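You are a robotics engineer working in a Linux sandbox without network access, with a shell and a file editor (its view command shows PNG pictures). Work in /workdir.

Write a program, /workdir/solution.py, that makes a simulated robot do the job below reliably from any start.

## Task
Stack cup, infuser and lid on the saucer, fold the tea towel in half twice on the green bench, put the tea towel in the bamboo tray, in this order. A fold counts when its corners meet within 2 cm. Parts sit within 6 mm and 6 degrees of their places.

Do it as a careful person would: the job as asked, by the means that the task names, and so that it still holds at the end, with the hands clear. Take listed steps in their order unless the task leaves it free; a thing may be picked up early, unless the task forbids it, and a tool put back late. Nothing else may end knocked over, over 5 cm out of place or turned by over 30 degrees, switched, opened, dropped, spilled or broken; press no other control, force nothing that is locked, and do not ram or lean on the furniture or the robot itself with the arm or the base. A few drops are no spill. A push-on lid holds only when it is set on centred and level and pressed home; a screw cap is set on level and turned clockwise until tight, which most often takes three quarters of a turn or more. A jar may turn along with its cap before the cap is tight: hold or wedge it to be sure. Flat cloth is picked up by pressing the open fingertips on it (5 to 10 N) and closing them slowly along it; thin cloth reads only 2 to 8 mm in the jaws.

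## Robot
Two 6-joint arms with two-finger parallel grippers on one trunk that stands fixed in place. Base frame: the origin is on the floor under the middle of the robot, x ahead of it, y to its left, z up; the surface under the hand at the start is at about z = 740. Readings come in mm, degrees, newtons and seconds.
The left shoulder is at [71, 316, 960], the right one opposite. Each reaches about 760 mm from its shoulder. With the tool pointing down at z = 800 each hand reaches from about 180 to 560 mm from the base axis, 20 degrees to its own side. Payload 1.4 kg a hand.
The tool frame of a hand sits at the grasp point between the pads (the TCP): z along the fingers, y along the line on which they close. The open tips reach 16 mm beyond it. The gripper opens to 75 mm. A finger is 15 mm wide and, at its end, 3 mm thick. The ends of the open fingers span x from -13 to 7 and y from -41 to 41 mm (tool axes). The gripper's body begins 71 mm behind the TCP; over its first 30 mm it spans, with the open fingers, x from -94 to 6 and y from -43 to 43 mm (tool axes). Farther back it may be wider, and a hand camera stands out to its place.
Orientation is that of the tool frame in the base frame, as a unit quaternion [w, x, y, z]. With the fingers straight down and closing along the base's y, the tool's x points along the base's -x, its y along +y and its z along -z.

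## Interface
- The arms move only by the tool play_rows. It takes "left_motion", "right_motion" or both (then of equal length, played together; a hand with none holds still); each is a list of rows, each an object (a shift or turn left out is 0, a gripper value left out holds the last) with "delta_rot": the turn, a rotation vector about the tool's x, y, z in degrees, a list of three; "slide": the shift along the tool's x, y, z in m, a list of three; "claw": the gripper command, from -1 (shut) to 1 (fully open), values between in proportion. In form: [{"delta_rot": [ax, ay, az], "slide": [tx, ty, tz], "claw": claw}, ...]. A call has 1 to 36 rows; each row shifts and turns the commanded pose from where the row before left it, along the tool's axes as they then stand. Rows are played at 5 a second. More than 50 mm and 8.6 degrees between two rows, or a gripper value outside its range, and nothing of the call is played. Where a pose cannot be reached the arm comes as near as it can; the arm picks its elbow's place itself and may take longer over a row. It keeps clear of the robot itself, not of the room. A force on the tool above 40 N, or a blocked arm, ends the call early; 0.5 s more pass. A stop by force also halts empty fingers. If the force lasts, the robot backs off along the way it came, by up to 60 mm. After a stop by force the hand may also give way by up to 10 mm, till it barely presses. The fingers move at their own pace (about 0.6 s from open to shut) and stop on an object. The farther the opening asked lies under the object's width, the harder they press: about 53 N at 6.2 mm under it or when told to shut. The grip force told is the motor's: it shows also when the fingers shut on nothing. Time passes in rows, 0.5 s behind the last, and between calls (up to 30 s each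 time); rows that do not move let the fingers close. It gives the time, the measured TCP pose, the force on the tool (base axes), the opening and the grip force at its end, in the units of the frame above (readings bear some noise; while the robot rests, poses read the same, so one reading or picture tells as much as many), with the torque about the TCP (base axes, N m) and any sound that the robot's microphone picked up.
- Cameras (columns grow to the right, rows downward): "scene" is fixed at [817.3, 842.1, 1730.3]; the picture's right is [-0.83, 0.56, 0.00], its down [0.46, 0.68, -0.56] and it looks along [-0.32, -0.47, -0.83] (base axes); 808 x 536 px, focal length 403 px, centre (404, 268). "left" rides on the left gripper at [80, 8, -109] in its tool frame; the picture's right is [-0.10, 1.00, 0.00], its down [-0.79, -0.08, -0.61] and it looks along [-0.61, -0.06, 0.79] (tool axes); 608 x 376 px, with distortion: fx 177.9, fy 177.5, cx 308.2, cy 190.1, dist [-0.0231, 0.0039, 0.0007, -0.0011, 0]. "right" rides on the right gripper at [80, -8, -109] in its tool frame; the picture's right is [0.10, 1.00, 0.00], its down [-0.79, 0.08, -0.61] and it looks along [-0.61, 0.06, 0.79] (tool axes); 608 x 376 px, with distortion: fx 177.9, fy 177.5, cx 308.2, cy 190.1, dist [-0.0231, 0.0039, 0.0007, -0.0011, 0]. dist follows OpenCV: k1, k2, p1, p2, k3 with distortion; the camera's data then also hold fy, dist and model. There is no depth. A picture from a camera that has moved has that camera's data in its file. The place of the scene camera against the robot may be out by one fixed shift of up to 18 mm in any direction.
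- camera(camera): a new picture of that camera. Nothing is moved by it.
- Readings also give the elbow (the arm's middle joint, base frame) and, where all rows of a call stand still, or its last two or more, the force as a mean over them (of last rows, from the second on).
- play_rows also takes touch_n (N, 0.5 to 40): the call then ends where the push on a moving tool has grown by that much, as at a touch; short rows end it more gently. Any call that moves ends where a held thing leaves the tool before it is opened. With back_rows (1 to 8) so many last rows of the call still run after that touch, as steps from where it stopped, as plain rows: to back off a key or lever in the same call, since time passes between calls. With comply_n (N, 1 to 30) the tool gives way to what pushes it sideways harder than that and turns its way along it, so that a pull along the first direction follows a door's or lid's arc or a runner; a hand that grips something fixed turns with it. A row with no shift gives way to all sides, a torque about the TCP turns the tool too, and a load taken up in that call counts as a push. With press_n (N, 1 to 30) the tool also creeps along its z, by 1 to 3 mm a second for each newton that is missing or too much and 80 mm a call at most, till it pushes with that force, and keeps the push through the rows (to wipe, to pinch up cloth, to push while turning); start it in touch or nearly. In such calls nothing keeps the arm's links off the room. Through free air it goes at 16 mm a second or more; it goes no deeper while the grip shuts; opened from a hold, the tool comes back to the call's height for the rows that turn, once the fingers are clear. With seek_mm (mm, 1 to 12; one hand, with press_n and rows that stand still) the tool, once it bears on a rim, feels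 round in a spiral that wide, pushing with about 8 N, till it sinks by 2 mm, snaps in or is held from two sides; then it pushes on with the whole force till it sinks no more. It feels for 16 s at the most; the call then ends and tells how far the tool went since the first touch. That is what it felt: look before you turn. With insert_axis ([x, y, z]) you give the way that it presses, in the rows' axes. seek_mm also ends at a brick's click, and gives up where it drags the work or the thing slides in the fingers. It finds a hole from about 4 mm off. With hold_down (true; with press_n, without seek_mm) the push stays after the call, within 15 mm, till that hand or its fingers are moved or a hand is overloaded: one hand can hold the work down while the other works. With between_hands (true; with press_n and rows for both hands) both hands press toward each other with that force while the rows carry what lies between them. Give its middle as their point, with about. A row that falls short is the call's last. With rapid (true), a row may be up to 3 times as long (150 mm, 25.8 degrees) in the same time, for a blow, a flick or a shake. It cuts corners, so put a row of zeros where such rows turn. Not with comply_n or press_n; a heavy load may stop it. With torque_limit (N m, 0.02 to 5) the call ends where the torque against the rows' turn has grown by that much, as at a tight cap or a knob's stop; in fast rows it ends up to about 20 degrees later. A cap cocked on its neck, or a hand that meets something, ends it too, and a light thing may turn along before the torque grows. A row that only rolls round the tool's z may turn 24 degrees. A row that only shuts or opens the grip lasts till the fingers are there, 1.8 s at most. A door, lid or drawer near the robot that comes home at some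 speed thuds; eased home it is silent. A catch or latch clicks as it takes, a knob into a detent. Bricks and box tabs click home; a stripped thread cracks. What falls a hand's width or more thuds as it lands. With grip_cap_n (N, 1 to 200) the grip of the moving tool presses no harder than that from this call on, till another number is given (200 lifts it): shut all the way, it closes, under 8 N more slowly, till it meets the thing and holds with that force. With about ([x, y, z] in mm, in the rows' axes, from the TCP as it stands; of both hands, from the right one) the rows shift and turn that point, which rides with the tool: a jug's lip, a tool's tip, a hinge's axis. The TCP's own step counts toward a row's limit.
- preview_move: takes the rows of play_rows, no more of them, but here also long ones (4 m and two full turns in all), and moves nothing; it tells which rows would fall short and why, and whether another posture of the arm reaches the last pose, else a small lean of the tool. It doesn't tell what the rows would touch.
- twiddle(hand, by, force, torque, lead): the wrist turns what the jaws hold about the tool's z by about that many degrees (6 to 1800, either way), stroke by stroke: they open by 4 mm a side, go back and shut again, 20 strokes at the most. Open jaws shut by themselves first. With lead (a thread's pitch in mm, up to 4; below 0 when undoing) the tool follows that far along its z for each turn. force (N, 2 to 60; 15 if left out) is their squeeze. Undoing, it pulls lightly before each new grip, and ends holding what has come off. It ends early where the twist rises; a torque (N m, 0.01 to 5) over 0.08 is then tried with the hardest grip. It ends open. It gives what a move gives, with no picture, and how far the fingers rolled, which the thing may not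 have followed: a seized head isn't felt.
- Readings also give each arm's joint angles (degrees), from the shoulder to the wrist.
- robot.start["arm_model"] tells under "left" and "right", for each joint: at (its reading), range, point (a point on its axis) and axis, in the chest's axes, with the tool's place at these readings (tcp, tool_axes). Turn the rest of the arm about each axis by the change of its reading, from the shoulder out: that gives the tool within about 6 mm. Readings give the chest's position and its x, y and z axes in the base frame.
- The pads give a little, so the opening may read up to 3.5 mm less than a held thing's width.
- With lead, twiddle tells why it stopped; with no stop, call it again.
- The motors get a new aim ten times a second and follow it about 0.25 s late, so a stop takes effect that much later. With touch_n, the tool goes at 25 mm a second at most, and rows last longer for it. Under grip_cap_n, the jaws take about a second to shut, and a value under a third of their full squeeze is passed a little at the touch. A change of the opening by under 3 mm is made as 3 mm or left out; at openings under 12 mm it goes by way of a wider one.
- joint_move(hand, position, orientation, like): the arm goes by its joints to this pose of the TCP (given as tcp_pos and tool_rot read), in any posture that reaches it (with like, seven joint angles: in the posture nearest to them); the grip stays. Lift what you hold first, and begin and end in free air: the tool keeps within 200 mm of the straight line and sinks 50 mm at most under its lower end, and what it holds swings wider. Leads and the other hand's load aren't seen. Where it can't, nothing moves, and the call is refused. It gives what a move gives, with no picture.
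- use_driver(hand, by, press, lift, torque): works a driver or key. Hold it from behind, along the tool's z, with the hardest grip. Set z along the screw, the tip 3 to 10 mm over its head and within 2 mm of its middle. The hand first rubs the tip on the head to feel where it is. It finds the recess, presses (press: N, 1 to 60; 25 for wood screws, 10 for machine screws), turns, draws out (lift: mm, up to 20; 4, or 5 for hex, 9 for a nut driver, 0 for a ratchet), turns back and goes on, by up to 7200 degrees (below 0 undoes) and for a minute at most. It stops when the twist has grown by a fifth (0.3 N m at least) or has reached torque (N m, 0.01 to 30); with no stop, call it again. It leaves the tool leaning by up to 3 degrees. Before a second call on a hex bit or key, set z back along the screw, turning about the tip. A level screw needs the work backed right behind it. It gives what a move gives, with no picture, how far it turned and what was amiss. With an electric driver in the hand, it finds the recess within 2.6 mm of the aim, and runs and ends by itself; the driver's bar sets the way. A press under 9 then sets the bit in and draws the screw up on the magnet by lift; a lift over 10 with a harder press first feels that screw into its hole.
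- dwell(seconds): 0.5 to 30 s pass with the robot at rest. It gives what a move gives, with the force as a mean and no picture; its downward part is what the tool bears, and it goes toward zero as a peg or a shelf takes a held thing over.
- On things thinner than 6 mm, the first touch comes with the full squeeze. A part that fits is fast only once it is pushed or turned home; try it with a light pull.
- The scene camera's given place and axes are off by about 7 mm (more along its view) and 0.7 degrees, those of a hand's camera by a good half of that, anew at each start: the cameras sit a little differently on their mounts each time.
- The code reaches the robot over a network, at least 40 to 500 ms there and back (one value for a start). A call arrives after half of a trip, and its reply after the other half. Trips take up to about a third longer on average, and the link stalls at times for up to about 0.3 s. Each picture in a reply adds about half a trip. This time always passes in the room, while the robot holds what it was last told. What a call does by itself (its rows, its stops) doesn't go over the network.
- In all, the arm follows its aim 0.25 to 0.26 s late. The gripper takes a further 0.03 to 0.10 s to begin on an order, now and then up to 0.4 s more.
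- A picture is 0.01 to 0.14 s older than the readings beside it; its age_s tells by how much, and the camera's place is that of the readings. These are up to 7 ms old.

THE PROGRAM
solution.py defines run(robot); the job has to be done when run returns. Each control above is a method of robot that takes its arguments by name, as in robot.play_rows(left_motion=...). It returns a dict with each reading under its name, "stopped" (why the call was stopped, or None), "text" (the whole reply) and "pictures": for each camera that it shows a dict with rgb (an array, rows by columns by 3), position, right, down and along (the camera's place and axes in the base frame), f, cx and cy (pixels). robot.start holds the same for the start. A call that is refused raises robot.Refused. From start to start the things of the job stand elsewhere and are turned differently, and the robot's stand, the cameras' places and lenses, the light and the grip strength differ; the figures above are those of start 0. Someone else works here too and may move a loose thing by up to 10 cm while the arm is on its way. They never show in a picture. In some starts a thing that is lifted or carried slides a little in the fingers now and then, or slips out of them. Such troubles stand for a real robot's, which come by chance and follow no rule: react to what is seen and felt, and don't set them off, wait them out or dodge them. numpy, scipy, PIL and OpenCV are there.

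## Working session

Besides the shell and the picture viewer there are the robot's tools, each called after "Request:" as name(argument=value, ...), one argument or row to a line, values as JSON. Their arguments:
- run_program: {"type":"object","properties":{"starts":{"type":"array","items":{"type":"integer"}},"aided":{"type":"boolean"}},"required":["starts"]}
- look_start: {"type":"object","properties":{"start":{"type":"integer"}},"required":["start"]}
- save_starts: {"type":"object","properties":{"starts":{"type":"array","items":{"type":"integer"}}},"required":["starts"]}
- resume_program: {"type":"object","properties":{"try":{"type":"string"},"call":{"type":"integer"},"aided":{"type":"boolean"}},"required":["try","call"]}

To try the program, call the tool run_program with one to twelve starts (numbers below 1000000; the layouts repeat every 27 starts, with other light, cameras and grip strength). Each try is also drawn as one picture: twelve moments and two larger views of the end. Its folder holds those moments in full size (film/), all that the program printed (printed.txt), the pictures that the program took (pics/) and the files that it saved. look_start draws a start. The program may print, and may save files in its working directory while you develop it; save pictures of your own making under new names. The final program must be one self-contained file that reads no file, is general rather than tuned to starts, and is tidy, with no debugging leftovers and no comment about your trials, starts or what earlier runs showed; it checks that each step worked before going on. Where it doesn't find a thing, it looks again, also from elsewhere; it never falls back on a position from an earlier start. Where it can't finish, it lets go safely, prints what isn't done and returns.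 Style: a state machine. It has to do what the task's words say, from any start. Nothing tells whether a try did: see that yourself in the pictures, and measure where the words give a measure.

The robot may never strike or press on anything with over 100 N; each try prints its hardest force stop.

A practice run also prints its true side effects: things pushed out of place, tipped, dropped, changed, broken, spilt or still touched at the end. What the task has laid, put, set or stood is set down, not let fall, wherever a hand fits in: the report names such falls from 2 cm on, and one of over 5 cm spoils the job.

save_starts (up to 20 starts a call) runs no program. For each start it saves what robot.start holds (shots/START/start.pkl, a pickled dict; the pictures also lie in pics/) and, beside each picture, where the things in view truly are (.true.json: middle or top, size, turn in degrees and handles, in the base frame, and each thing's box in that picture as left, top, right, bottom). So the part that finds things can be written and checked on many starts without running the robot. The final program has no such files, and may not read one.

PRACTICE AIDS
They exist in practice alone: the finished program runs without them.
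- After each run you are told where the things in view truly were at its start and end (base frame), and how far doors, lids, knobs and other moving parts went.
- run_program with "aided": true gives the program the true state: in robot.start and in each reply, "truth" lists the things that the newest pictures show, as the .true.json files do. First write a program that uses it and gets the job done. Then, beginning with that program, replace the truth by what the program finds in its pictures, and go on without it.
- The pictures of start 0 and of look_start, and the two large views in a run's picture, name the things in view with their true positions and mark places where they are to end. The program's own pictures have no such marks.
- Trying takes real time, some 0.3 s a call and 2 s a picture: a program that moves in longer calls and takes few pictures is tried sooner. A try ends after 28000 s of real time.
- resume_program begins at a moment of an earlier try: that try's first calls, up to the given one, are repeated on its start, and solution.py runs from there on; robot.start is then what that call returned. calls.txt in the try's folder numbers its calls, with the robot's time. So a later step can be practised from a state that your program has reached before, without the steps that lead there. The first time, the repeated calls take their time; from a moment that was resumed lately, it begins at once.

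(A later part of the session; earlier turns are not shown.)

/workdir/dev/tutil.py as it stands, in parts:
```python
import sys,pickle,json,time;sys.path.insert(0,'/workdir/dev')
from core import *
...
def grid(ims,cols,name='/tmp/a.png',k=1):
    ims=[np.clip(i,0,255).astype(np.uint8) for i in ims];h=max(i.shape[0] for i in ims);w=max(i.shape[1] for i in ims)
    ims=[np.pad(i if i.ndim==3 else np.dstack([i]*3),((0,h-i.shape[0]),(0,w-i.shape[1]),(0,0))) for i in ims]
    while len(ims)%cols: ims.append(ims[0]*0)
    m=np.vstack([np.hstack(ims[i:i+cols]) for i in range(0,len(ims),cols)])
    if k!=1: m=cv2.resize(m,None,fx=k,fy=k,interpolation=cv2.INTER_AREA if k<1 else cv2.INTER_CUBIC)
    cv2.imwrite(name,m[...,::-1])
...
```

Request:
run_program(
  starts=[200,201,202,203,204,205,206,207,208,209,210,211],
)

```text
start 200: the program ran to its end; ended at 279 s after 262 calls; force stops 0; side effects: none; picture: runs/149_start200/film.png
truly, at the start (base frame, mm): saucer middle [363.0, 295.0, 748.0], turned -97.0 degrees; infuser cup middle [215.0, 260.0, 776.0], turned 90.0 degrees; steel infuser middle [627.0, 168.0, 769.0], turned -136.0 degrees; cup lid middle [457.0, 450.0, 755.0], turned -42.0 degrees; tea towel middle [336.0, -20.0, 741.0], its own corners [[184.0, -249.0, 741.0], [495.0, -247.0, 741.0], [490.0, 211.0, 741.0], [176.0, 206.0, 743.0]], 99% lying open; green bench top [495.0, -50.0, 740.0], turned -90.0 degrees; linen tray top [345.0, -420.0, 745.0], turned -90.0 degrees; bamboo tray middle [345.0, -420.0, 755.0], turned -90.0 degrees
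truly, at the end (base frame, mm): saucer middle [363.0, 295.0, 748.0], turned -97.0 degrees; infuser cup middle [366.0, 309.0, 781.0], turned 79.0 degrees; steel infuser middle [364.0, 295.0, 802.0], turned -124.0 degrees; cup lid middle [364.0, 296.0, 840.0], turned -64.0 degrees; tea towel middle [331.0, -401.0, 748.0], its own corners [[430.0, -319.0, 747.0], [428.0, -318.0, 757.0], [433.0, -315.0, 757.0], [430.0, -315.0, 754.0]], 26% lying open; green bench top [495.0, -50.0, 740.0], turned -90.0 degrees; linen tray top [345.0, -420.0, 745.0], turned -90.0 degrees; bamboo tray middle [345.0, -420.0, 755.0], turned -90.0 degrees
done: stack the tea set
done: fold the towel twice
done: put the towel in the tray

start 201: the program ran to its end; ended at 267 s after 286 calls; force stops 0; side effects: none; picture: runs/149_start201/film.png
truly, at the start (base frame, mm): saucer middle [291.0, 284.0, 748.0], turned -21.0 degrees; infuser cup middle [503.0, 393.0, 776.0], turned -175.0 degrees; steel infuser middle [667.0, 73.0, 769.0], turned 131.0 degrees; cup lid middle [657.0, 306.0, 755.0], turned 75.0 degrees; tea towel middle [390.0, -107.0, 741.0], its own corners [[239.0, -336.0, 741.0], [549.0, -333.0, 741.0], [543.0, 124.0, 741.0], [229.0, 118.0, 743.0]], 99% lying open; green bench top [545.0, -100.0, 740.0], turned -90.0 degrees; linen tray top [395.0, -470.0, 745.0], turned -90.0 degrees
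truly, at the end (base frame, mm): saucer middle [291.0, 284.0, 748.0], turned -21.0 degrees; infuser cup middle [277.0, 284.0, 781.0], turned -179.0 degrees; steel infuser middle [291.0, 282.0, 802.0], turned 79.0 degrees; cup lid middle [291.0, 281.0, 840.0], turned 131.0 degrees; tea towel middle [396.0, -468.0, 751.0], its own corners [[505.0, -407.0, 746.0], [514.0, -419.0, 750.0], [519.0, -416.0, 747.0], [512.0, -414.0, 746.0]], 24% lying open; green bench top [545.0, -100.0, 740.0], turned -90.0 degrees; linen tray top [395.0, -470.0, 745.0], turned -90.0 degrees; bamboo tray middle [395.0, -470.0, 755.0], turned -90.0 degrees
take_part: the lid is not where it was
done: stack the tea set
done: fold the towel twice
done: put the towel in the tray

start 202: the program ran to its end; ended at 325 s after 309 calls; force stops 0; side effects: none; picture: runs/149_start202/film.png
truly, at the start (base frame, mm): saucer middle [356.0, 435.0, 748.0], turned 92.0 degrees; infuser cup middle [320.0, 268.0, 776.0], turned -38.0 degrees; steel infuser middle [668.0, 305.0, 769.0], turned 46.0 degrees; cup lid middle [548.0, 328.0, 755.0], turned 97.0 degrees; tea towel middle [490.0, -48.0, 741.0], its own corners [[363.0, -291.0, 741.0], [672.0, -257.0, 741.0], [619.0, 198.0, 741.0], [307.0, 160.0, 743.0]], 99% lying open; green bench top [595.0, -50.0, 740.0], turned -90.0 degrees; linen tray top [445.0, -420.0, 745.0], turned -90.0 degrees
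truly, at the end (base frame, mm): saucer middle [356.0, 435.0, 748.0], turned 92.0 degrees; infuser cup middle [369.0, 436.0, 781.0], turned 7.0 degrees; steel infuser middle [357.0, 435.0, 802.0], turned 86.0 degrees; cup lid middle [357.0, 435.0, 840.0], turned 118.0 degrees; tea towel middle [448.0, -420.0, 751.0], its own corners [[556.0, -366.0, 746.0], [566.0, -367.0, 751.0], [571.0, -366.0, 749.0], [568.0, -365.0, 747.0]], 24% lying open; green bench top [595.0, -50.0, 740.0], turned -90.0 degrees; linen tray top [445.0, -420.0, 745.0], turned -90.0 degrees; bamboo tray middle [445.0, -420.0, 755.0], turned -90.0 degrees
done: stack the tea set
done: fold the towel twice
done: put the towel in the tray

start 203: the program ran to its end; ended at 365 s after 296 calls; force stops 0; side effects: none; picture: runs/149_start203/film.png
truly, at the start (base frame, mm): saucer middle [454.0, 385.0, 748.0], turned -179.0 degrees; infuser cup middle [322.0, 310.0, 776.0], turned -67.0 degrees; steel infuser middle [652.0, 352.0, 769.0], turned -8.0 degrees; cup lid middle [570.0, 512.0, 755.0], turned -163.0 degrees; tea towel middle [417.0, 13.0, 741.0], its own corners [[253.0, -207.0, 741.0], [564.0, -222.0, 741.0], [583.0, 235.0, 741.0], [269.0, 247.0, 743.0]], 99% lying open; green bench top [595.0, 0.0, 740.0], turned -90.0 degrees; linen tray top [445.0, -370.0, 745.0], turned -90.0 degrees; bamboo tray middle [445.0, -370.0, 755.0], turned -90.0 degrees
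truly, at the end (base frame, mm): saucer middle [454.0, 385.0, 748.0], turned -179.0 degrees; infuser cup middle [460.0, 370.0, 781.0], turned -69.0 degrees; steel infuser middle [454.0, 384.0, 802.0], turned -16.0 degrees; cup lid middle [454.0, 384.0, 840.0], turned -159.0 degrees; tea towel middle [448.0, -372.0, 751.0], its own corners [[559.0, -314.0, 746.0], [566.0, -318.0, 750.0], [572.0, -319.0, 748.0], [569.0, -317.0, 747.0]], 24% lying open; green bench top [595.0, 0.0, 740.0], turned -90.0 degrees; linen tray top [445.0, -370.0, 745.0], turned -90.0 degrees; bamboo tray middle [445.0, -370.0, 755.0], turned -90.0 degrees
done: stack the tea set
done: fold the towel twice
done: put the towel in the tray

start 204: the program ran to its end; ended at 127 s after 113 calls; force stops 0; side effects: none; picture: runs/149_start204/film.png
truly, at the start (base frame, mm): saucer middle [374.0, 298.0, 748.0], turned -28.0 degrees; infuser cup middle [215.0, 325.0, 776.0], turned -73.0 degrees; steel infuser middle [579.0, 139.0, 769.0], turned 62.0 degrees; cup lid middle [489.0, 474.0, 755.0], turned -133.0 degrees; tea towel middle [341.0, -21.0, 741.0], its own corners [[203.0, -258.0, 741.0], [513.0, -238.0, 741.0], [481.0, 219.0, 741.0], [168.0, 195.0, 743.0]], 99% lying open; green bench top [495.0, -50.0, 740.0], turned -90.0 degrees; linen tray top [345.0, -420.0, 745.0], turned -90.0 degrees
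truly, at the end (base frame, mm): saucer middle [374.0, 298.0, 748.0], turned -28.0 degrees; infuser cup middle [386.0, 290.0, 781.0], turned -32.0 degrees; steel infuser middle [490.0, 86.0, 772.0], turned 24.0 degrees; cup lid middle [489.0, 474.0, 755.0], turned -133.0 degrees; tea towel middle [341.0, -21.0, 741.0], its own corners [[203.0, -258.0, 741.0], [513.0, -238.0, 741.0], [481.0, 219.0, 741.0], [168.0, 195.0, 743.0]], 99% lying open; green bench top [495.0, -50.0, 740.0], turned -90.0 degrees; linen tray top [345.0, -420.0, 745.0], turned -90.0 degrees; bamboo tray middle [345.0, -420.0, 755.0], turned -90.0 degrees
seat_part: the arm stopped (stopped in row 6 (left hand): the held thing left the tool; the commanded pose is now the measured one)
seat_part: the arm stopped (stopped in row 6 (left hand): the held thing left the tool; the commanded pose is now the measured one)
take_part: the infuser is not where it was
take_part: the infuser is not where it was
not done: stack the tea set
not done: fold the towel twice
not done: put the towel in the tray

start 205: the program ran to its end; ended at 499 s after 359 calls; force stops 0; side effects: none; picture: runs/149_start205/film.png
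truly, at the start (base frame, mm): saucer middle [516.0, 313.0, 748.0], turned -82.0 degrees; infuser cup middle [318.0, 414.0, 776.0], turned 137.0 degrees; steel infuser middle [720.0, 327.0, 769.0], turned -131.0 degrees; cup lid middle [512.0, 450.0, 755.0], turned -92.0 degrees; tea towel middle [507.0, -9.0, 741.0], its own corners [[359.0, -240.0, 741.0], [670.0, -233.0, 741.0], [657.0, 224.0, 741.0], [343.0, 214.0, 743.0]], 99% lying open; green bench top [595.0, 0.0, 740.0], turned -90.0 degrees; linen tray top [445.0, -370.0, 745.0], turned -90.0 degrees
truly, at the end (base frame, mm): saucer middle [519.0, 312.0, 748.0], turned -81.0 degrees; infuser cup middle [520.0, 326.0, 781.0], turned 93.0 degrees; steel infuser middle [521.0, 313.0, 802.0], turned -102.0 degrees; cup lid middle [521.0, 313.0, 840.0], turned -107.0 degrees; tea towel middle [443.0, -360.0, 749.0], its own corners [[552.0, -293.0, 746.0], [553.0, -288.0, 751.0], [558.0, -287.0, 749.0], [553.0, -287.0, 747.0]], 26% lying open; green bench top [595.0, 0.0, 740.0], turned -90.0 degrees; linen tray top [445.0, -370.0, 745.0], turned -90.0 degrees; bamboo tray middle [445.0, -370.0, 755.0], turned -90.0 degrees
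seat_part: the arm stopped (stopped in row 9 (left hand): the held thing left the tool; the commanded pose is now the measured one)
seat_part: the infuser is not where it was
done: stack the tea set
done: fold the towel twice
done: put the towel in the tray

start 206: the program ran to its end; ended at 289 s after 257 calls; force stops 0; side effects: none; picture: runs/149_start206/film.png
truly, at the start (base frame, mm): saucer middle [460.0, 343.0, 748.0], turned -80.0 degrees; infuser cup middle [242.0, 377.0, 776.0], turned 62.0 degrees; steel infuser middle [599.0, 383.0, 769.0], turned 141.0 degrees; cup lid middle [731.0, 358.0, 755.0], turned 56.0 degrees; tea towel middle [378.0, -3.0, 741.0], its own corners [[230.0, -234.0, 741.0], [540.0, -228.0, 741.0], [529.0, 230.0, 741.0], [215.0, 221.0, 743.0]], 99% lying open; green bench top [545.0, 0.0, 740.0], turned -90.0 degrees; linen tray top [395.0, -370.0, 745.0], turned -90.0 degrees; bamboo tray middle [395.0, -370.0, 755.0], turned -90.0 degrees
truly, at the end (base frame, mm): saucer middle [460.0, 343.0, 748.0], turned -80.0 degrees; infuser cup middle [471.0, 349.0, 781.0], turned 29.0 degrees; steel infuser middle [458.0, 340.0, 802.0], turned 139.0 degrees; cup lid middle [459.0, 340.0, 840.0], turned 57.0 degrees; tea towel middle [392.0, -357.0, 749.0], its own corners [[494.0, -286.0, 746.0], [507.0, -298.0, 751.0], [507.0, -282.0, 750.0], [504.0, -282.0, 748.0]], 27% lying open; green bench top [545.0, 0.0, 740.0], turned -90.0 degrees; linen tray top [395.0, -370.0, 745.0], turned -90.0 degrees; bamboo tray middle [395.0, -370.0, 755.0], turned -90.0 degrees
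done: stack the tea set
done: fold the towel twice
done: put the towel in the tray

start 207: the program ran to its end; ended at 363 s after 296 calls; force stops 0; side effects: none; picture: runs/149_start207/film.png
truly, at the start (base frame, mm): saucer middle [483.0, 215.0, 748.0], turned 9.0 degrees; infuser cup middle [241.0, 248.0, 776.0], turned -17.0 degrees; steel infuser middle [700.0, 361.0, 769.0], turned -157.0 degrees; cup lid middle [716.0, 233.0, 755.0], turned 120.0 degrees; tea towel middle [397.0, -108.0, 741.0], its own corners [[253.0, -341.0, 741.0], [563.0, -330.0, 741.0], [544.0, 127.0, 741.0], [230.0, 113.0, 743.0]], 99% lying open; green bench top [545.0, -100.0, 740.0], turned -90.0 degrees; linen tray top [395.0, -470.0, 745.0], turned -90.0 degrees
truly, at the end (base frame, mm): saucer middle [483.0, 215.0, 748.0], turned 9.0 degrees; infuser cup middle [497.0, 208.0, 781.0], turned -25.0 degrees; steel infuser middle [485.0, 214.0, 802.0], turned -174.0 degrees; cup lid middle [485.0, 215.0, 840.0], turned 130.0 degrees; tea towel middle [391.0, -465.0, 753.0], its own corners [[489.0, -395.0, 746.0], [496.0, -396.0, 751.0], [498.0, -380.0, 748.0], [495.0, -381.0, 747.0]], 24% lying open; green bench top [545.0, -100.0, 740.0], turned -90.0 degrees; linen tray top [395.0, -470.0, 745.0], turned -90.0 degrees; bamboo tray middle [395.0, -470.0, 755.0], turned -90.0 degrees
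done: stack the tea set
done: fold the towel twice
done: put the towel in the tray

start 208: the program ran to its end; ended at 285 s after 298 calls; force stops 0; side effects: none; picture: runs/149_start208/film.png
truly, at the start (base frame, mm): saucer middle [400.0, 442.0, 748.0], turned -153.0 degrees; infuser cup middle [330.0, 254.0, 776.0], turned 37.0 degrees; steel infuser middle [613.0, 257.0, 769.0], turned 174.0 degrees; cup lid middle [542.0, 420.0, 755.0], turned -47.0 degrees; tea towel middle [376.0, -59.0, 741.0], its own corners [[215.0, -281.0, 741.0], [526.0, -292.0, 741.0], [539.0, 165.0, 741.0], [225.0, 173.0, 743.0]], 98% lying open; green bench top [545.0, -50.0, 740.0], turned -90.0 degrees; linen tray top [395.0, -420.0, 745.0], turned -90.0 degrees
truly, at the end (base frame, mm): saucer middle [400.0, 442.0, 748.0], turned -153.0 degrees; infuser cup middle [405.0, 454.0, 781.0], turned 62.0 degrees; steel infuser middle [399.0, 441.0, 802.0], turned -159.0 degrees; cup lid middle [399.0, 442.0, 840.0], turned -55.0 degrees; tea towel middle [392.0, -415.0, 750.0], its own corners [[496.0, -345.0, 746.0], [502.0, -350.0, 751.0], [510.0, -348.0, 749.0], [505.0, -345.0, 748.0]], 25% lying open; green bench top [545.0, -50.0, 740.0], turned -90.0 degrees; linen tray top [395.0, -420.0, 745.0], turned -90.0 degrees; bamboo tray middle [395.0, -420.0, 755.0], turned -90.0 degrees
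take_part: the cup is not where it was
done: stack the tea set
done: fold the towel twice
done: put the towel in the tray

start 209: the program ran to its end; ended at 324 s after 281 calls; force stops 0; side effects: none; picture: runs/149_start209/film.png
truly, at the start (base frame, mm): saucer middle [359.0, 265.0, 748.0], turned -102.0 degrees; infuser cup middle [213.0, 267.0, 776.0], turned 76.0 degrees; steel infuser middle [640.0, 184.0, 769.0], turned 113.0 degrees; cup lid middle [363.0, 417.0, 755.0], turned -109.0 degrees; tea towel middle [378.0, -42.0, 741.0], its own corners [[211.0, -260.0, 741.0], [521.0, -279.0, 741.0], [547.0, 178.0, 741.0], [234.0, 194.0, 743.0]], 99% lying open; green bench top [495.0, -50.0, 740.0], turned -90.0 degrees; linen tray top [345.0, -420.0, 745.0], turned -90.0 degrees; bamboo tray middle [345.0, -420.0, 755.0], turned -90.0 degrees
truly, at the end (base frame, mm): saucer middle [359.0, 265.0, 748.0], turned -102.0 degrees; infuser cup middle [366.0, 277.0, 781.0], turned 54.0 degrees; steel infuser middle [358.0, 266.0, 802.0], turned 118.0 degrees; cup lid middle [358.0, 266.0, 840.0], turned -137.0 degrees; tea towel middle [347.0, -401.0, 749.0], its own corners [[456.0, -332.0, 746.0], [455.0, -338.0, 751.0], [464.0, -329.0, 750.0], [463.0, -329.0, 748.0]], 26% lying open; green bench top [495.0, -50.0, 740.0], turned -90.0 degrees; linen tray top [345.0, -420.0, 745.0], turned -90.0 degrees; bamboo tray middle [345.0, -420.0, 755.0], turned -90.0 degrees
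done: stack the tea set
done: fold the towel twice
done: put the towel in the tray

start 210: the program ran to its end; ended at 235 s after 243 calls; force stops 0; side effects: none; picture: runs/149_start210/film.png
truly, at the start (base frame, mm): saucer middle [493.0, 241.0, 748.0], turned -91.0 degrees; infuser cup middle [328.0, 221.0, 776.0], turned -2.0 degrees; steel infuser middle [675.0, 129.0, 769.0], turned 106.0 degrees; cup lid middle [557.0, 397.0, 755.0], turned 39.0 degrees; tea towel middle [460.0, -95.0, 741.0], its own corners [[305.0, -322.0, 741.0], [616.0, -324.0, 741.0], [617.0, 134.0, 741.0], [303.0, 133.0, 743.0]], 100% lying open; green bench top [595.0, -100.0, 740.0], turned -90.0 degrees; linen tray top [445.0, -470.0, 745.0], turned -90.0 degrees; bamboo tray middle [445.0, -470.0, 755.0], turned -90.0 degrees
truly, at the end (base frame, mm): saucer middle [493.0, 241.0, 748.0], turned -91.0 degrees; infuser cup middle [508.0, 245.0, 781.0], turned 12.0 degrees; steel infuser middle [492.0, 243.0, 802.0], turned 99.0 degrees; cup lid middle [492.0, 243.0, 840.0], turned 20.0 degrees; tea towel middle [449.0, -458.0, 748.0], its own corners [[552.0, -385.0, 746.0], [558.0, -383.0, 751.0], [561.0, -381.0, 749.0], [557.0, -381.0, 748.0]], 25% lying open; green bench top [595.0, -100.0, 740.0], turned -90.0 degrees; linen tray top [445.0, -470.0, 745.0], turned -90.0 degrees; bamboo tray middle [445.0, -470.0, 755.0], turned -90.0 degrees
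done: stack the tea set
done: fold the towel twice
done: put the towel in the tray

start 211: the program ran to its end; ended at 261 s after 259 calls; force stops 0; side effects: none; picture: runs/149_start211/film.png
truly, at the start (base frame, mm): saucer middle [382.0, 490.0, 748.0], turned 90.0 degrees; infuser cup middle [291.0, 305.0, 776.0], turned 139.0 degrees; steel infuser middle [534.0, 354.0, 769.0], turned 4.0 degrees; cup lid middle [660.0, 500.0, 755.0], turned 4.0 degrees; tea towel middle [459.0, 31.0, 741.0], its own corners [[253.0, -151.0, 741.0], [554.0, -229.0, 741.0], [668.0, 214.0, 741.0], [363.0, 291.0, 743.0]], 99% lying open; green bench top [545.0, 0.0, 740.0], turned -90.0 degrees; linen tray top [395.0, -370.0, 745.0], turned -90.0 degrees; bamboo tray middle [395.0, -370.0, 755.0], turned -90.0 degrees
truly, at the end (base frame, mm): saucer middle [382.0, 490.0, 748.0], turned 90.0 degrees; infuser cup middle [368.0, 489.0, 781.0], turned -173.0 degrees; steel infuser middle [381.0, 491.0, 802.0], turned 28.0 degrees; cup lid middle [382.0, 491.0, 840.0], turned 19.0 degrees; tea towel middle [394.0, -369.0, 750.0], its own corners [[505.0, -303.0, 746.0], [506.0, -311.0, 751.0], [506.0, -298.0, 750.0], [508.0, -299.0, 748.0]], 24% lying open; green bench top [545.0, 0.0, 740.0], turned -90.0 degrees; linen tray top [395.0, -370.0, 745.0], turned -90.0 degrees; bamboo tray middle [395.0, -370.0, 755.0], turned -90.0 degrees
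done: stack the tea set
done: fold the towel twice
done: put the towel in the tray
```

```bash
cd /workdir; ls runs/149_start204 runs/149_start204/pics | head -100 | tr '\n' ' '; cat runs/149_start204/calls.txt | awk '{printf "%s:%s:%s ", $1,$2,substr($4,1,4)}'
```

```text
runs/149_start204: calls.txt film film.png pics printed.txt solution.py  runs/149_start204/pics: 000_left.json 000_left.png 000_right.json 000_right.png 000_scene.json 000_scene.png 001_scene.json 001_scene.png 004_left.json 004_left.png 005_right.json 005_right.png 009_left.json 009_left.png 010_right.json 010_right.png 015_left.json 015_left.png 017_left.json 017_left.png 020_left.json 020_left.png 026_left.json 026_left.png 029_left.json 029_left.png 034_left.json 034_left.png 039_left.json 039_left.png 042_left.json 042_left.png 047_left.json 047_left.png 049_left.json 049_left.png 055_left.json 055_left.png 061_left.json 061_left.png 067_scene.json 067_scene.png 070_left.json 070_left.png 071_right.json 071_right.png 075_left.json 075_left.png 076_right.json 076_right.png 081_left.json 081_left.png 083_left.json 083_left.png 089_left.json 089_left.png 094_left.json 094_left.png 100_scene.json 100_scene.png 103_left.json 103_left.png 104_right.json 104_right.png 108_left.json 108_left.png 109_right.json 109_right.png 114_left.json 114_left.png 117_scene.json 117_scene.png 120_left.json 120_left.png 121_right.json 121_right.png 125_left.json 125_left.png 126_right.json 126_right.png 130_left.json 130_left.png 1:0.5:came 2:1.0:prev 3:3.4:play 4:3.7:came 5:4.2:came 6:4.8:prev 7:6.6:play 8:6.9:came 9:7.4:came 10:9.8:prev 11:10.1:prev 12:12.6:play 13:12.9:came 14:14.3:play 15:14.6:came 16:15.8:play 17:17.4:play 18:17.6:came 19:18.9:play 20:21.4:play 21:22.9:play 22:23.2:came 23:23.8:prev 24:26.0:play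 25:26.3:came 26:27.8:play 27:28.8:play 28:29.8:play 29:30.1:came 30:31.4:play 31:32.8:play 32:33.8:play 33:34.2:came 34:36.3:play 35:38.1:play 36:38.4:came 37:39.2:prev 38:39.5:prev 39:42.0:play 40:42.2:came 41:44.0:play 42:44.3:came 43:45.5:play 44:46.6:play 45:47.5:play 46:48.7:play 47:49.0:came 48:50.2:play 49:53.9:play 50:55.3:play 51:55.7:came 52:56.3:prev 53:58.7:play 54:60.5:play 55:62.3:play 56:62.6:came 57:63.2:prev 58:65.0:play 59:65.3:came 60:65.9:came 61:66.5:prev 62:68.3:play 63:68.6:came 64:69.2:came 65:71.1:prev 66:71.5:prev 67:74.0:play 68:74.3:came 69:76.0:play 70:76.4:came 71:77.6:play 72:78.6:play 73:79.6:play 74:80.8:play 75:81.2:came 76:82.3:play 77:86.0:play 78:87.4:play 79:87.8:came 80:88.4:prev 81:90.7:play 82:92.7:play 83:94.5:play 84:94.8:came 85:95.3:prev 86:97.2:play 87:97.5:came 88:98.0:came 89:98.6:prev 90:101.1:play 91:101.3:came 92:101.9:came 93:104.2:prev 94:104.7:prev 95:107.4:play 96:107.8:came 97:109.3:play 98:110.7:play 99:111.1:came 100:111.6:prev 101:114.2:play 102:114.6:came 103:115.2:came 104:115.8:prev 105:118.0:play 106:118.3:came 107:118.8:came 108:120.8:prev 109:121.1:prev 110:123.9:play 111:124.3:came 112:125.8:play 113:127.2:play 
```

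View /workdir/runs/149_start204/film.png

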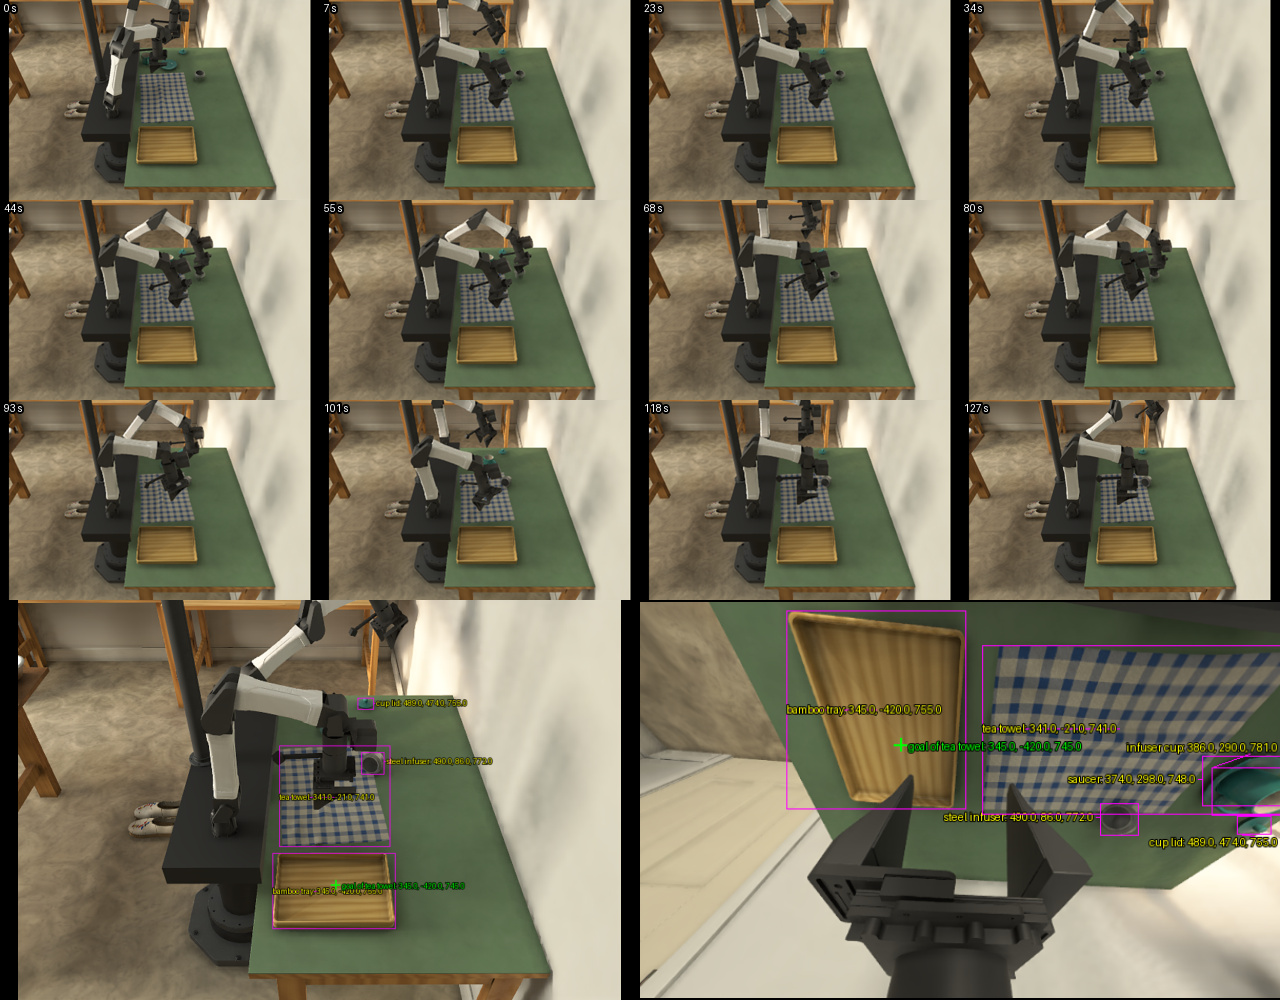

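```bash
cd /workdir; cat > /tmp/w.py <<'E'
# w RUN cols names... : pictures of a run's pics folder
import sys,glob;sys.path.insert(0,'/workdir/dev')
from tutil import *
ims=[]
d=sorted(glob.glob(f'/workdir/runs/{sys.argv[1]}*'),key=len)[0]
for n in sys.argv[3:]:
    f=glob.glob(f'{d}/pics/{int(n):03d}_*.png')[0];im=cv2.imread(f)[...,::-1]
    im=im[::-1,::-1][10:340,60:540] if 'scene' not in f else im[100:430,170:650]
    im=np.ascontiguousarray(np.clip(im*1.2,0,255).astype(np.uint8));cv2.putText(im,f.split('/')[-1],(5,14),0,.45,(255,255,0),1);ims.append(im)
grid(ims,int(sys.argv[2]))
E
python3 /tmp/w.py 149_start204 3 55 61 70 89 94 103 109 114 130
```

```text
(no output)
```

View /tmp/a.png

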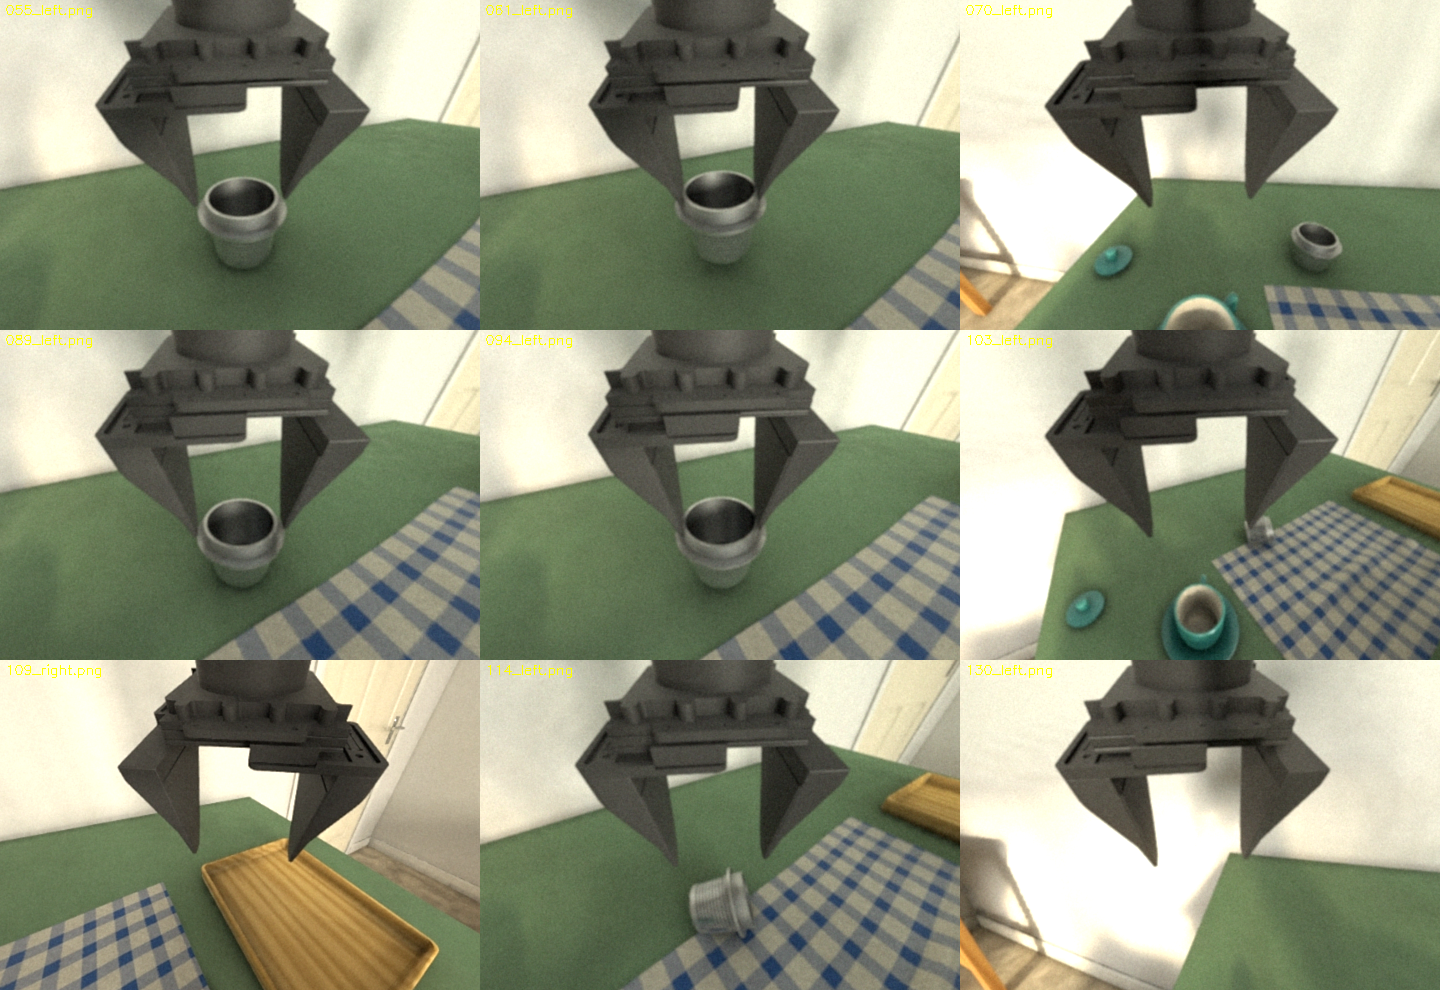

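```bash
cd /workdir; grep -l -E "left the tool|not in the grip|shifted in the grip" runs/*/printed.txt | while read f; do echo "$f: $(grep -E 'left the tool|not in the grip|shifted in the grip' $f | cut -c1-70 | tr '\n' ';')"; done | cut -c1-260; ls runs | wc -l; grep -l -E "SEATED|stack the tea" runs/*/printed.txt | wc -l
```

```text
runs/005_start0/printed.txt: [22] pinch t=30.3 real=62 | l [577.5 242.5 761. ] F=[-6.9, 0.8, 0.8] w;[26] pinch t=36.5 real=90 | r [ 555.7 -158.   760.7] F=[4.0, 1.1, 3.0];stopped in row 6 (right hand): the held thing left the tool; the comma;
runs/006_start0/printed.txt: [19] pinch t=23.2 real=83 | l [432.2 235.5 759.2] F=[0.5, -0.6, 2.5] w;
runs/006_start5/printed.txt: [19] pinch t=29.9 real=116 | l [266.7 263.3 759.7] F=[-0.7, -0.2, 2.8];
runs/008_start10/printed.txt: [17] pinch t=28.6 real=89 | l [433.4 161.1 759.2] F=[-1.3, 0.9, 0.4] w;
runs/041_start10/printed.txt: [42 45] TROUBLE the infuser is not in the grip;
runs/042_start12/printed.txt: [50 50] TROUBLE the infuser has shifted in the grip 57.00;
runs/042_start20/printed.txt: [49 47] TROUBLE the infuser is not in the grip 69.00;
runs/043_start23/printed.txt: [53 49] TROUBLE the infuser is not in the grip 64.60;[98 95] TROUBLE the infuser is not in the grip 0.00;
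runs/129_start18/printed.txt: second_fold: the arm stopped (stopped in row 10 (right hand): the held;
runs/129_start4/printed.txt: second_fold: the arm stopped (stopped in row 1 (right hand): the held ;
runs/139_start136/printed.txt: second_fold: the arm stopped (stopped in row 3 (right hand): the held ;
runs/146_start58/printed.txt: seat_part: the arm stopped (stopped in row 7 (left hand): the held thi;
runs/146_start78/printed.txt: seat_part: the arm stopped (stopped in row 7 (left hand): the held thi;seat_part: the cup has shifted in the grip;
runs/149_start204/printed.txt: seat_part: the arm stopped (stopped in row 6 (left hand): the held thi;seat_part: the arm stopped (stopped in row 6 (left hand): the held thi;
runs/149_start205/printed.txt: seat_part: the arm stopped (stopped in row 9 (left hand): the held thi;
272
30
```

```bash
cd /workdir; ls runs/149_start205/pics/*left.png | sed 's/.*\///; s/_left.png//' | head -40 | tr '\n' ' '; grep -v -E "station|ledge" runs/146_start78/notes.txt | head -60 | cut -c1-170
```

```text
000 004 009 015 017 021 026 035 040 046 049 055 062 065 069 074 078 082 085 088 096 100 103 105 113 116 121 123 128 133 136 140 146 150 155 157 160 167 170 175 [0 0] state find_parts
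[9 5] state take_part
[10 5] grip cup [0.0,0.0,1.0] 1.04
[13 10] measure cup 0.89 [-0.0,1.9,0.0] 0.43
[15 11] measure cup 0.90 [0.3,-0.3,-0.9] 0.39
[18 14] measure cup 0.88 [0.2,-0.3,-0.4] 0.18
[21 17] at grip [-0.7,-0.2,-0.4]
[22 24] closed 8.00 [-0.2,-0.1,-0.1]
[24 25] held cup 0.83 [2.6,3.8,-0.2,1.5,0.7,0.0] 1.62
[24 25] state seat_part
[25 25] carry 45
[28 32] state find_parts
[37 36] state take_part
[38 36] grip cup [0.0,0.0,1.0] 0.93
[41 41] measure cup 0.87 [-0.1,0.8,-0.1] 0.42
[43 42] measure cup 0.96 [0.3,-0.2,-0.8] 0.45
[46 45] measure cup 0.91 [-0.2,-0.1,-0.3] 0.34
[47 46] at grip [-0.0,0.1,0.1]
[48 48] closed 7.40 [-0.3,-1.4,0.5]
[50 50] held cup 0.81 [1.9,1.9,-0.0,1.0,1.0,0.0] 1.58
[50 50] state seat_part
[51 50] carry 25
[53 52] held cup 0.39 [-17.5,2.9,-2.8,3.3,14.7,-0.0] 14.41
[58 60] state find_parts
[67 66] state take_part
[68 66] grip cup [0.0,0.0,1.0] 0.85
[71 71] measure cup 0.68 [-6.0,1.7,1.9] 0.86
[73 72] measure cup 0.76 [-2.4,0.5,1.2] 1.23
[77 76] measure cup 0.72 [0.6,0.6,-0.8] 0.92
[79 78] at grip [-0.2,-0.3,-0.4]
[80 80] closed 6.40 [-0.2,-0.6,-1.1]
[82 82] held cup 0.87 [-3.4,2.0,0.2,1.1,5.4,-0.0] 5.68
[82 82] state seat_part
[83 82] carry 25
[85 83] held cup 0.89 [-0.1,-0.0,-0.2,0.0,0.2,0.0] 0.67
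[85 83] measure saucer 0.96 [0.9,-0.8,-0.4] 0.02
[88 85] held cup 0.91 [-0.0,0.1,0.3,-0.0,-0.2,0.0] 0.36
[88 85] measure saucer 0.98 [-0.6,1.0,-0.5] 0.04
[88 85] off [-0.7,1.1,-1.3]
[92 88] held cup 0.91 [-0.0,0.1,0.0,0.0,0.1,-0.0] 0.13
[92 88] measure saucer 0.98 [0.1,0.1,-0.2] 0.08
[92 88] off [-0.3,0.7,-0.9]
[93 90] down [-0.9,0.8,11.5] [3.9,-1.2,-3.3]
[94 91] down [0.7,0.2,2.4] [-0.2,0.0,-0.3]
[95 92] down [0.6,-0.4,-0.2] [4.1,1.1,6.7]
[96 92] held cup 0.90 [-0.6,0.2,0.1,-0.0,0.4,0.0] 0.16
[96 92] before release [0.3,-0.1,5.2]
[98 95] state check_part
[99 95] measure cup 0.90 [0.4,0.2,2.0] 0.47
[99 95] measure saucer 0.90 [0.1,0.2,1.0] 0.03
[99 95] SEATED cup [0.6,-0.1,1.2] 0.47
[99 95] state take_part
[100 95] grip infuser [27.0,0.0,0.0] 21.26
[103 97] measure infuser 0.84 [1.1,-0.2,-1.4] 0.15
[105 99] measure infuser 0.83 [0.4,0.1,0.9] 0.10
[110 103] measure infuser 0.77 [0.3,-0.0,-0.4] 0.15
[111 104] at grip [0.5,-0.4,0.0]
[112 108] closed 57.30 [1.4,-0.5,-0.3]
[114 109] held infuser 0.66 [0.3,-0.5,-0.1,0.2,0.5,0.0] 0.97
[114 109] state seat_part
```

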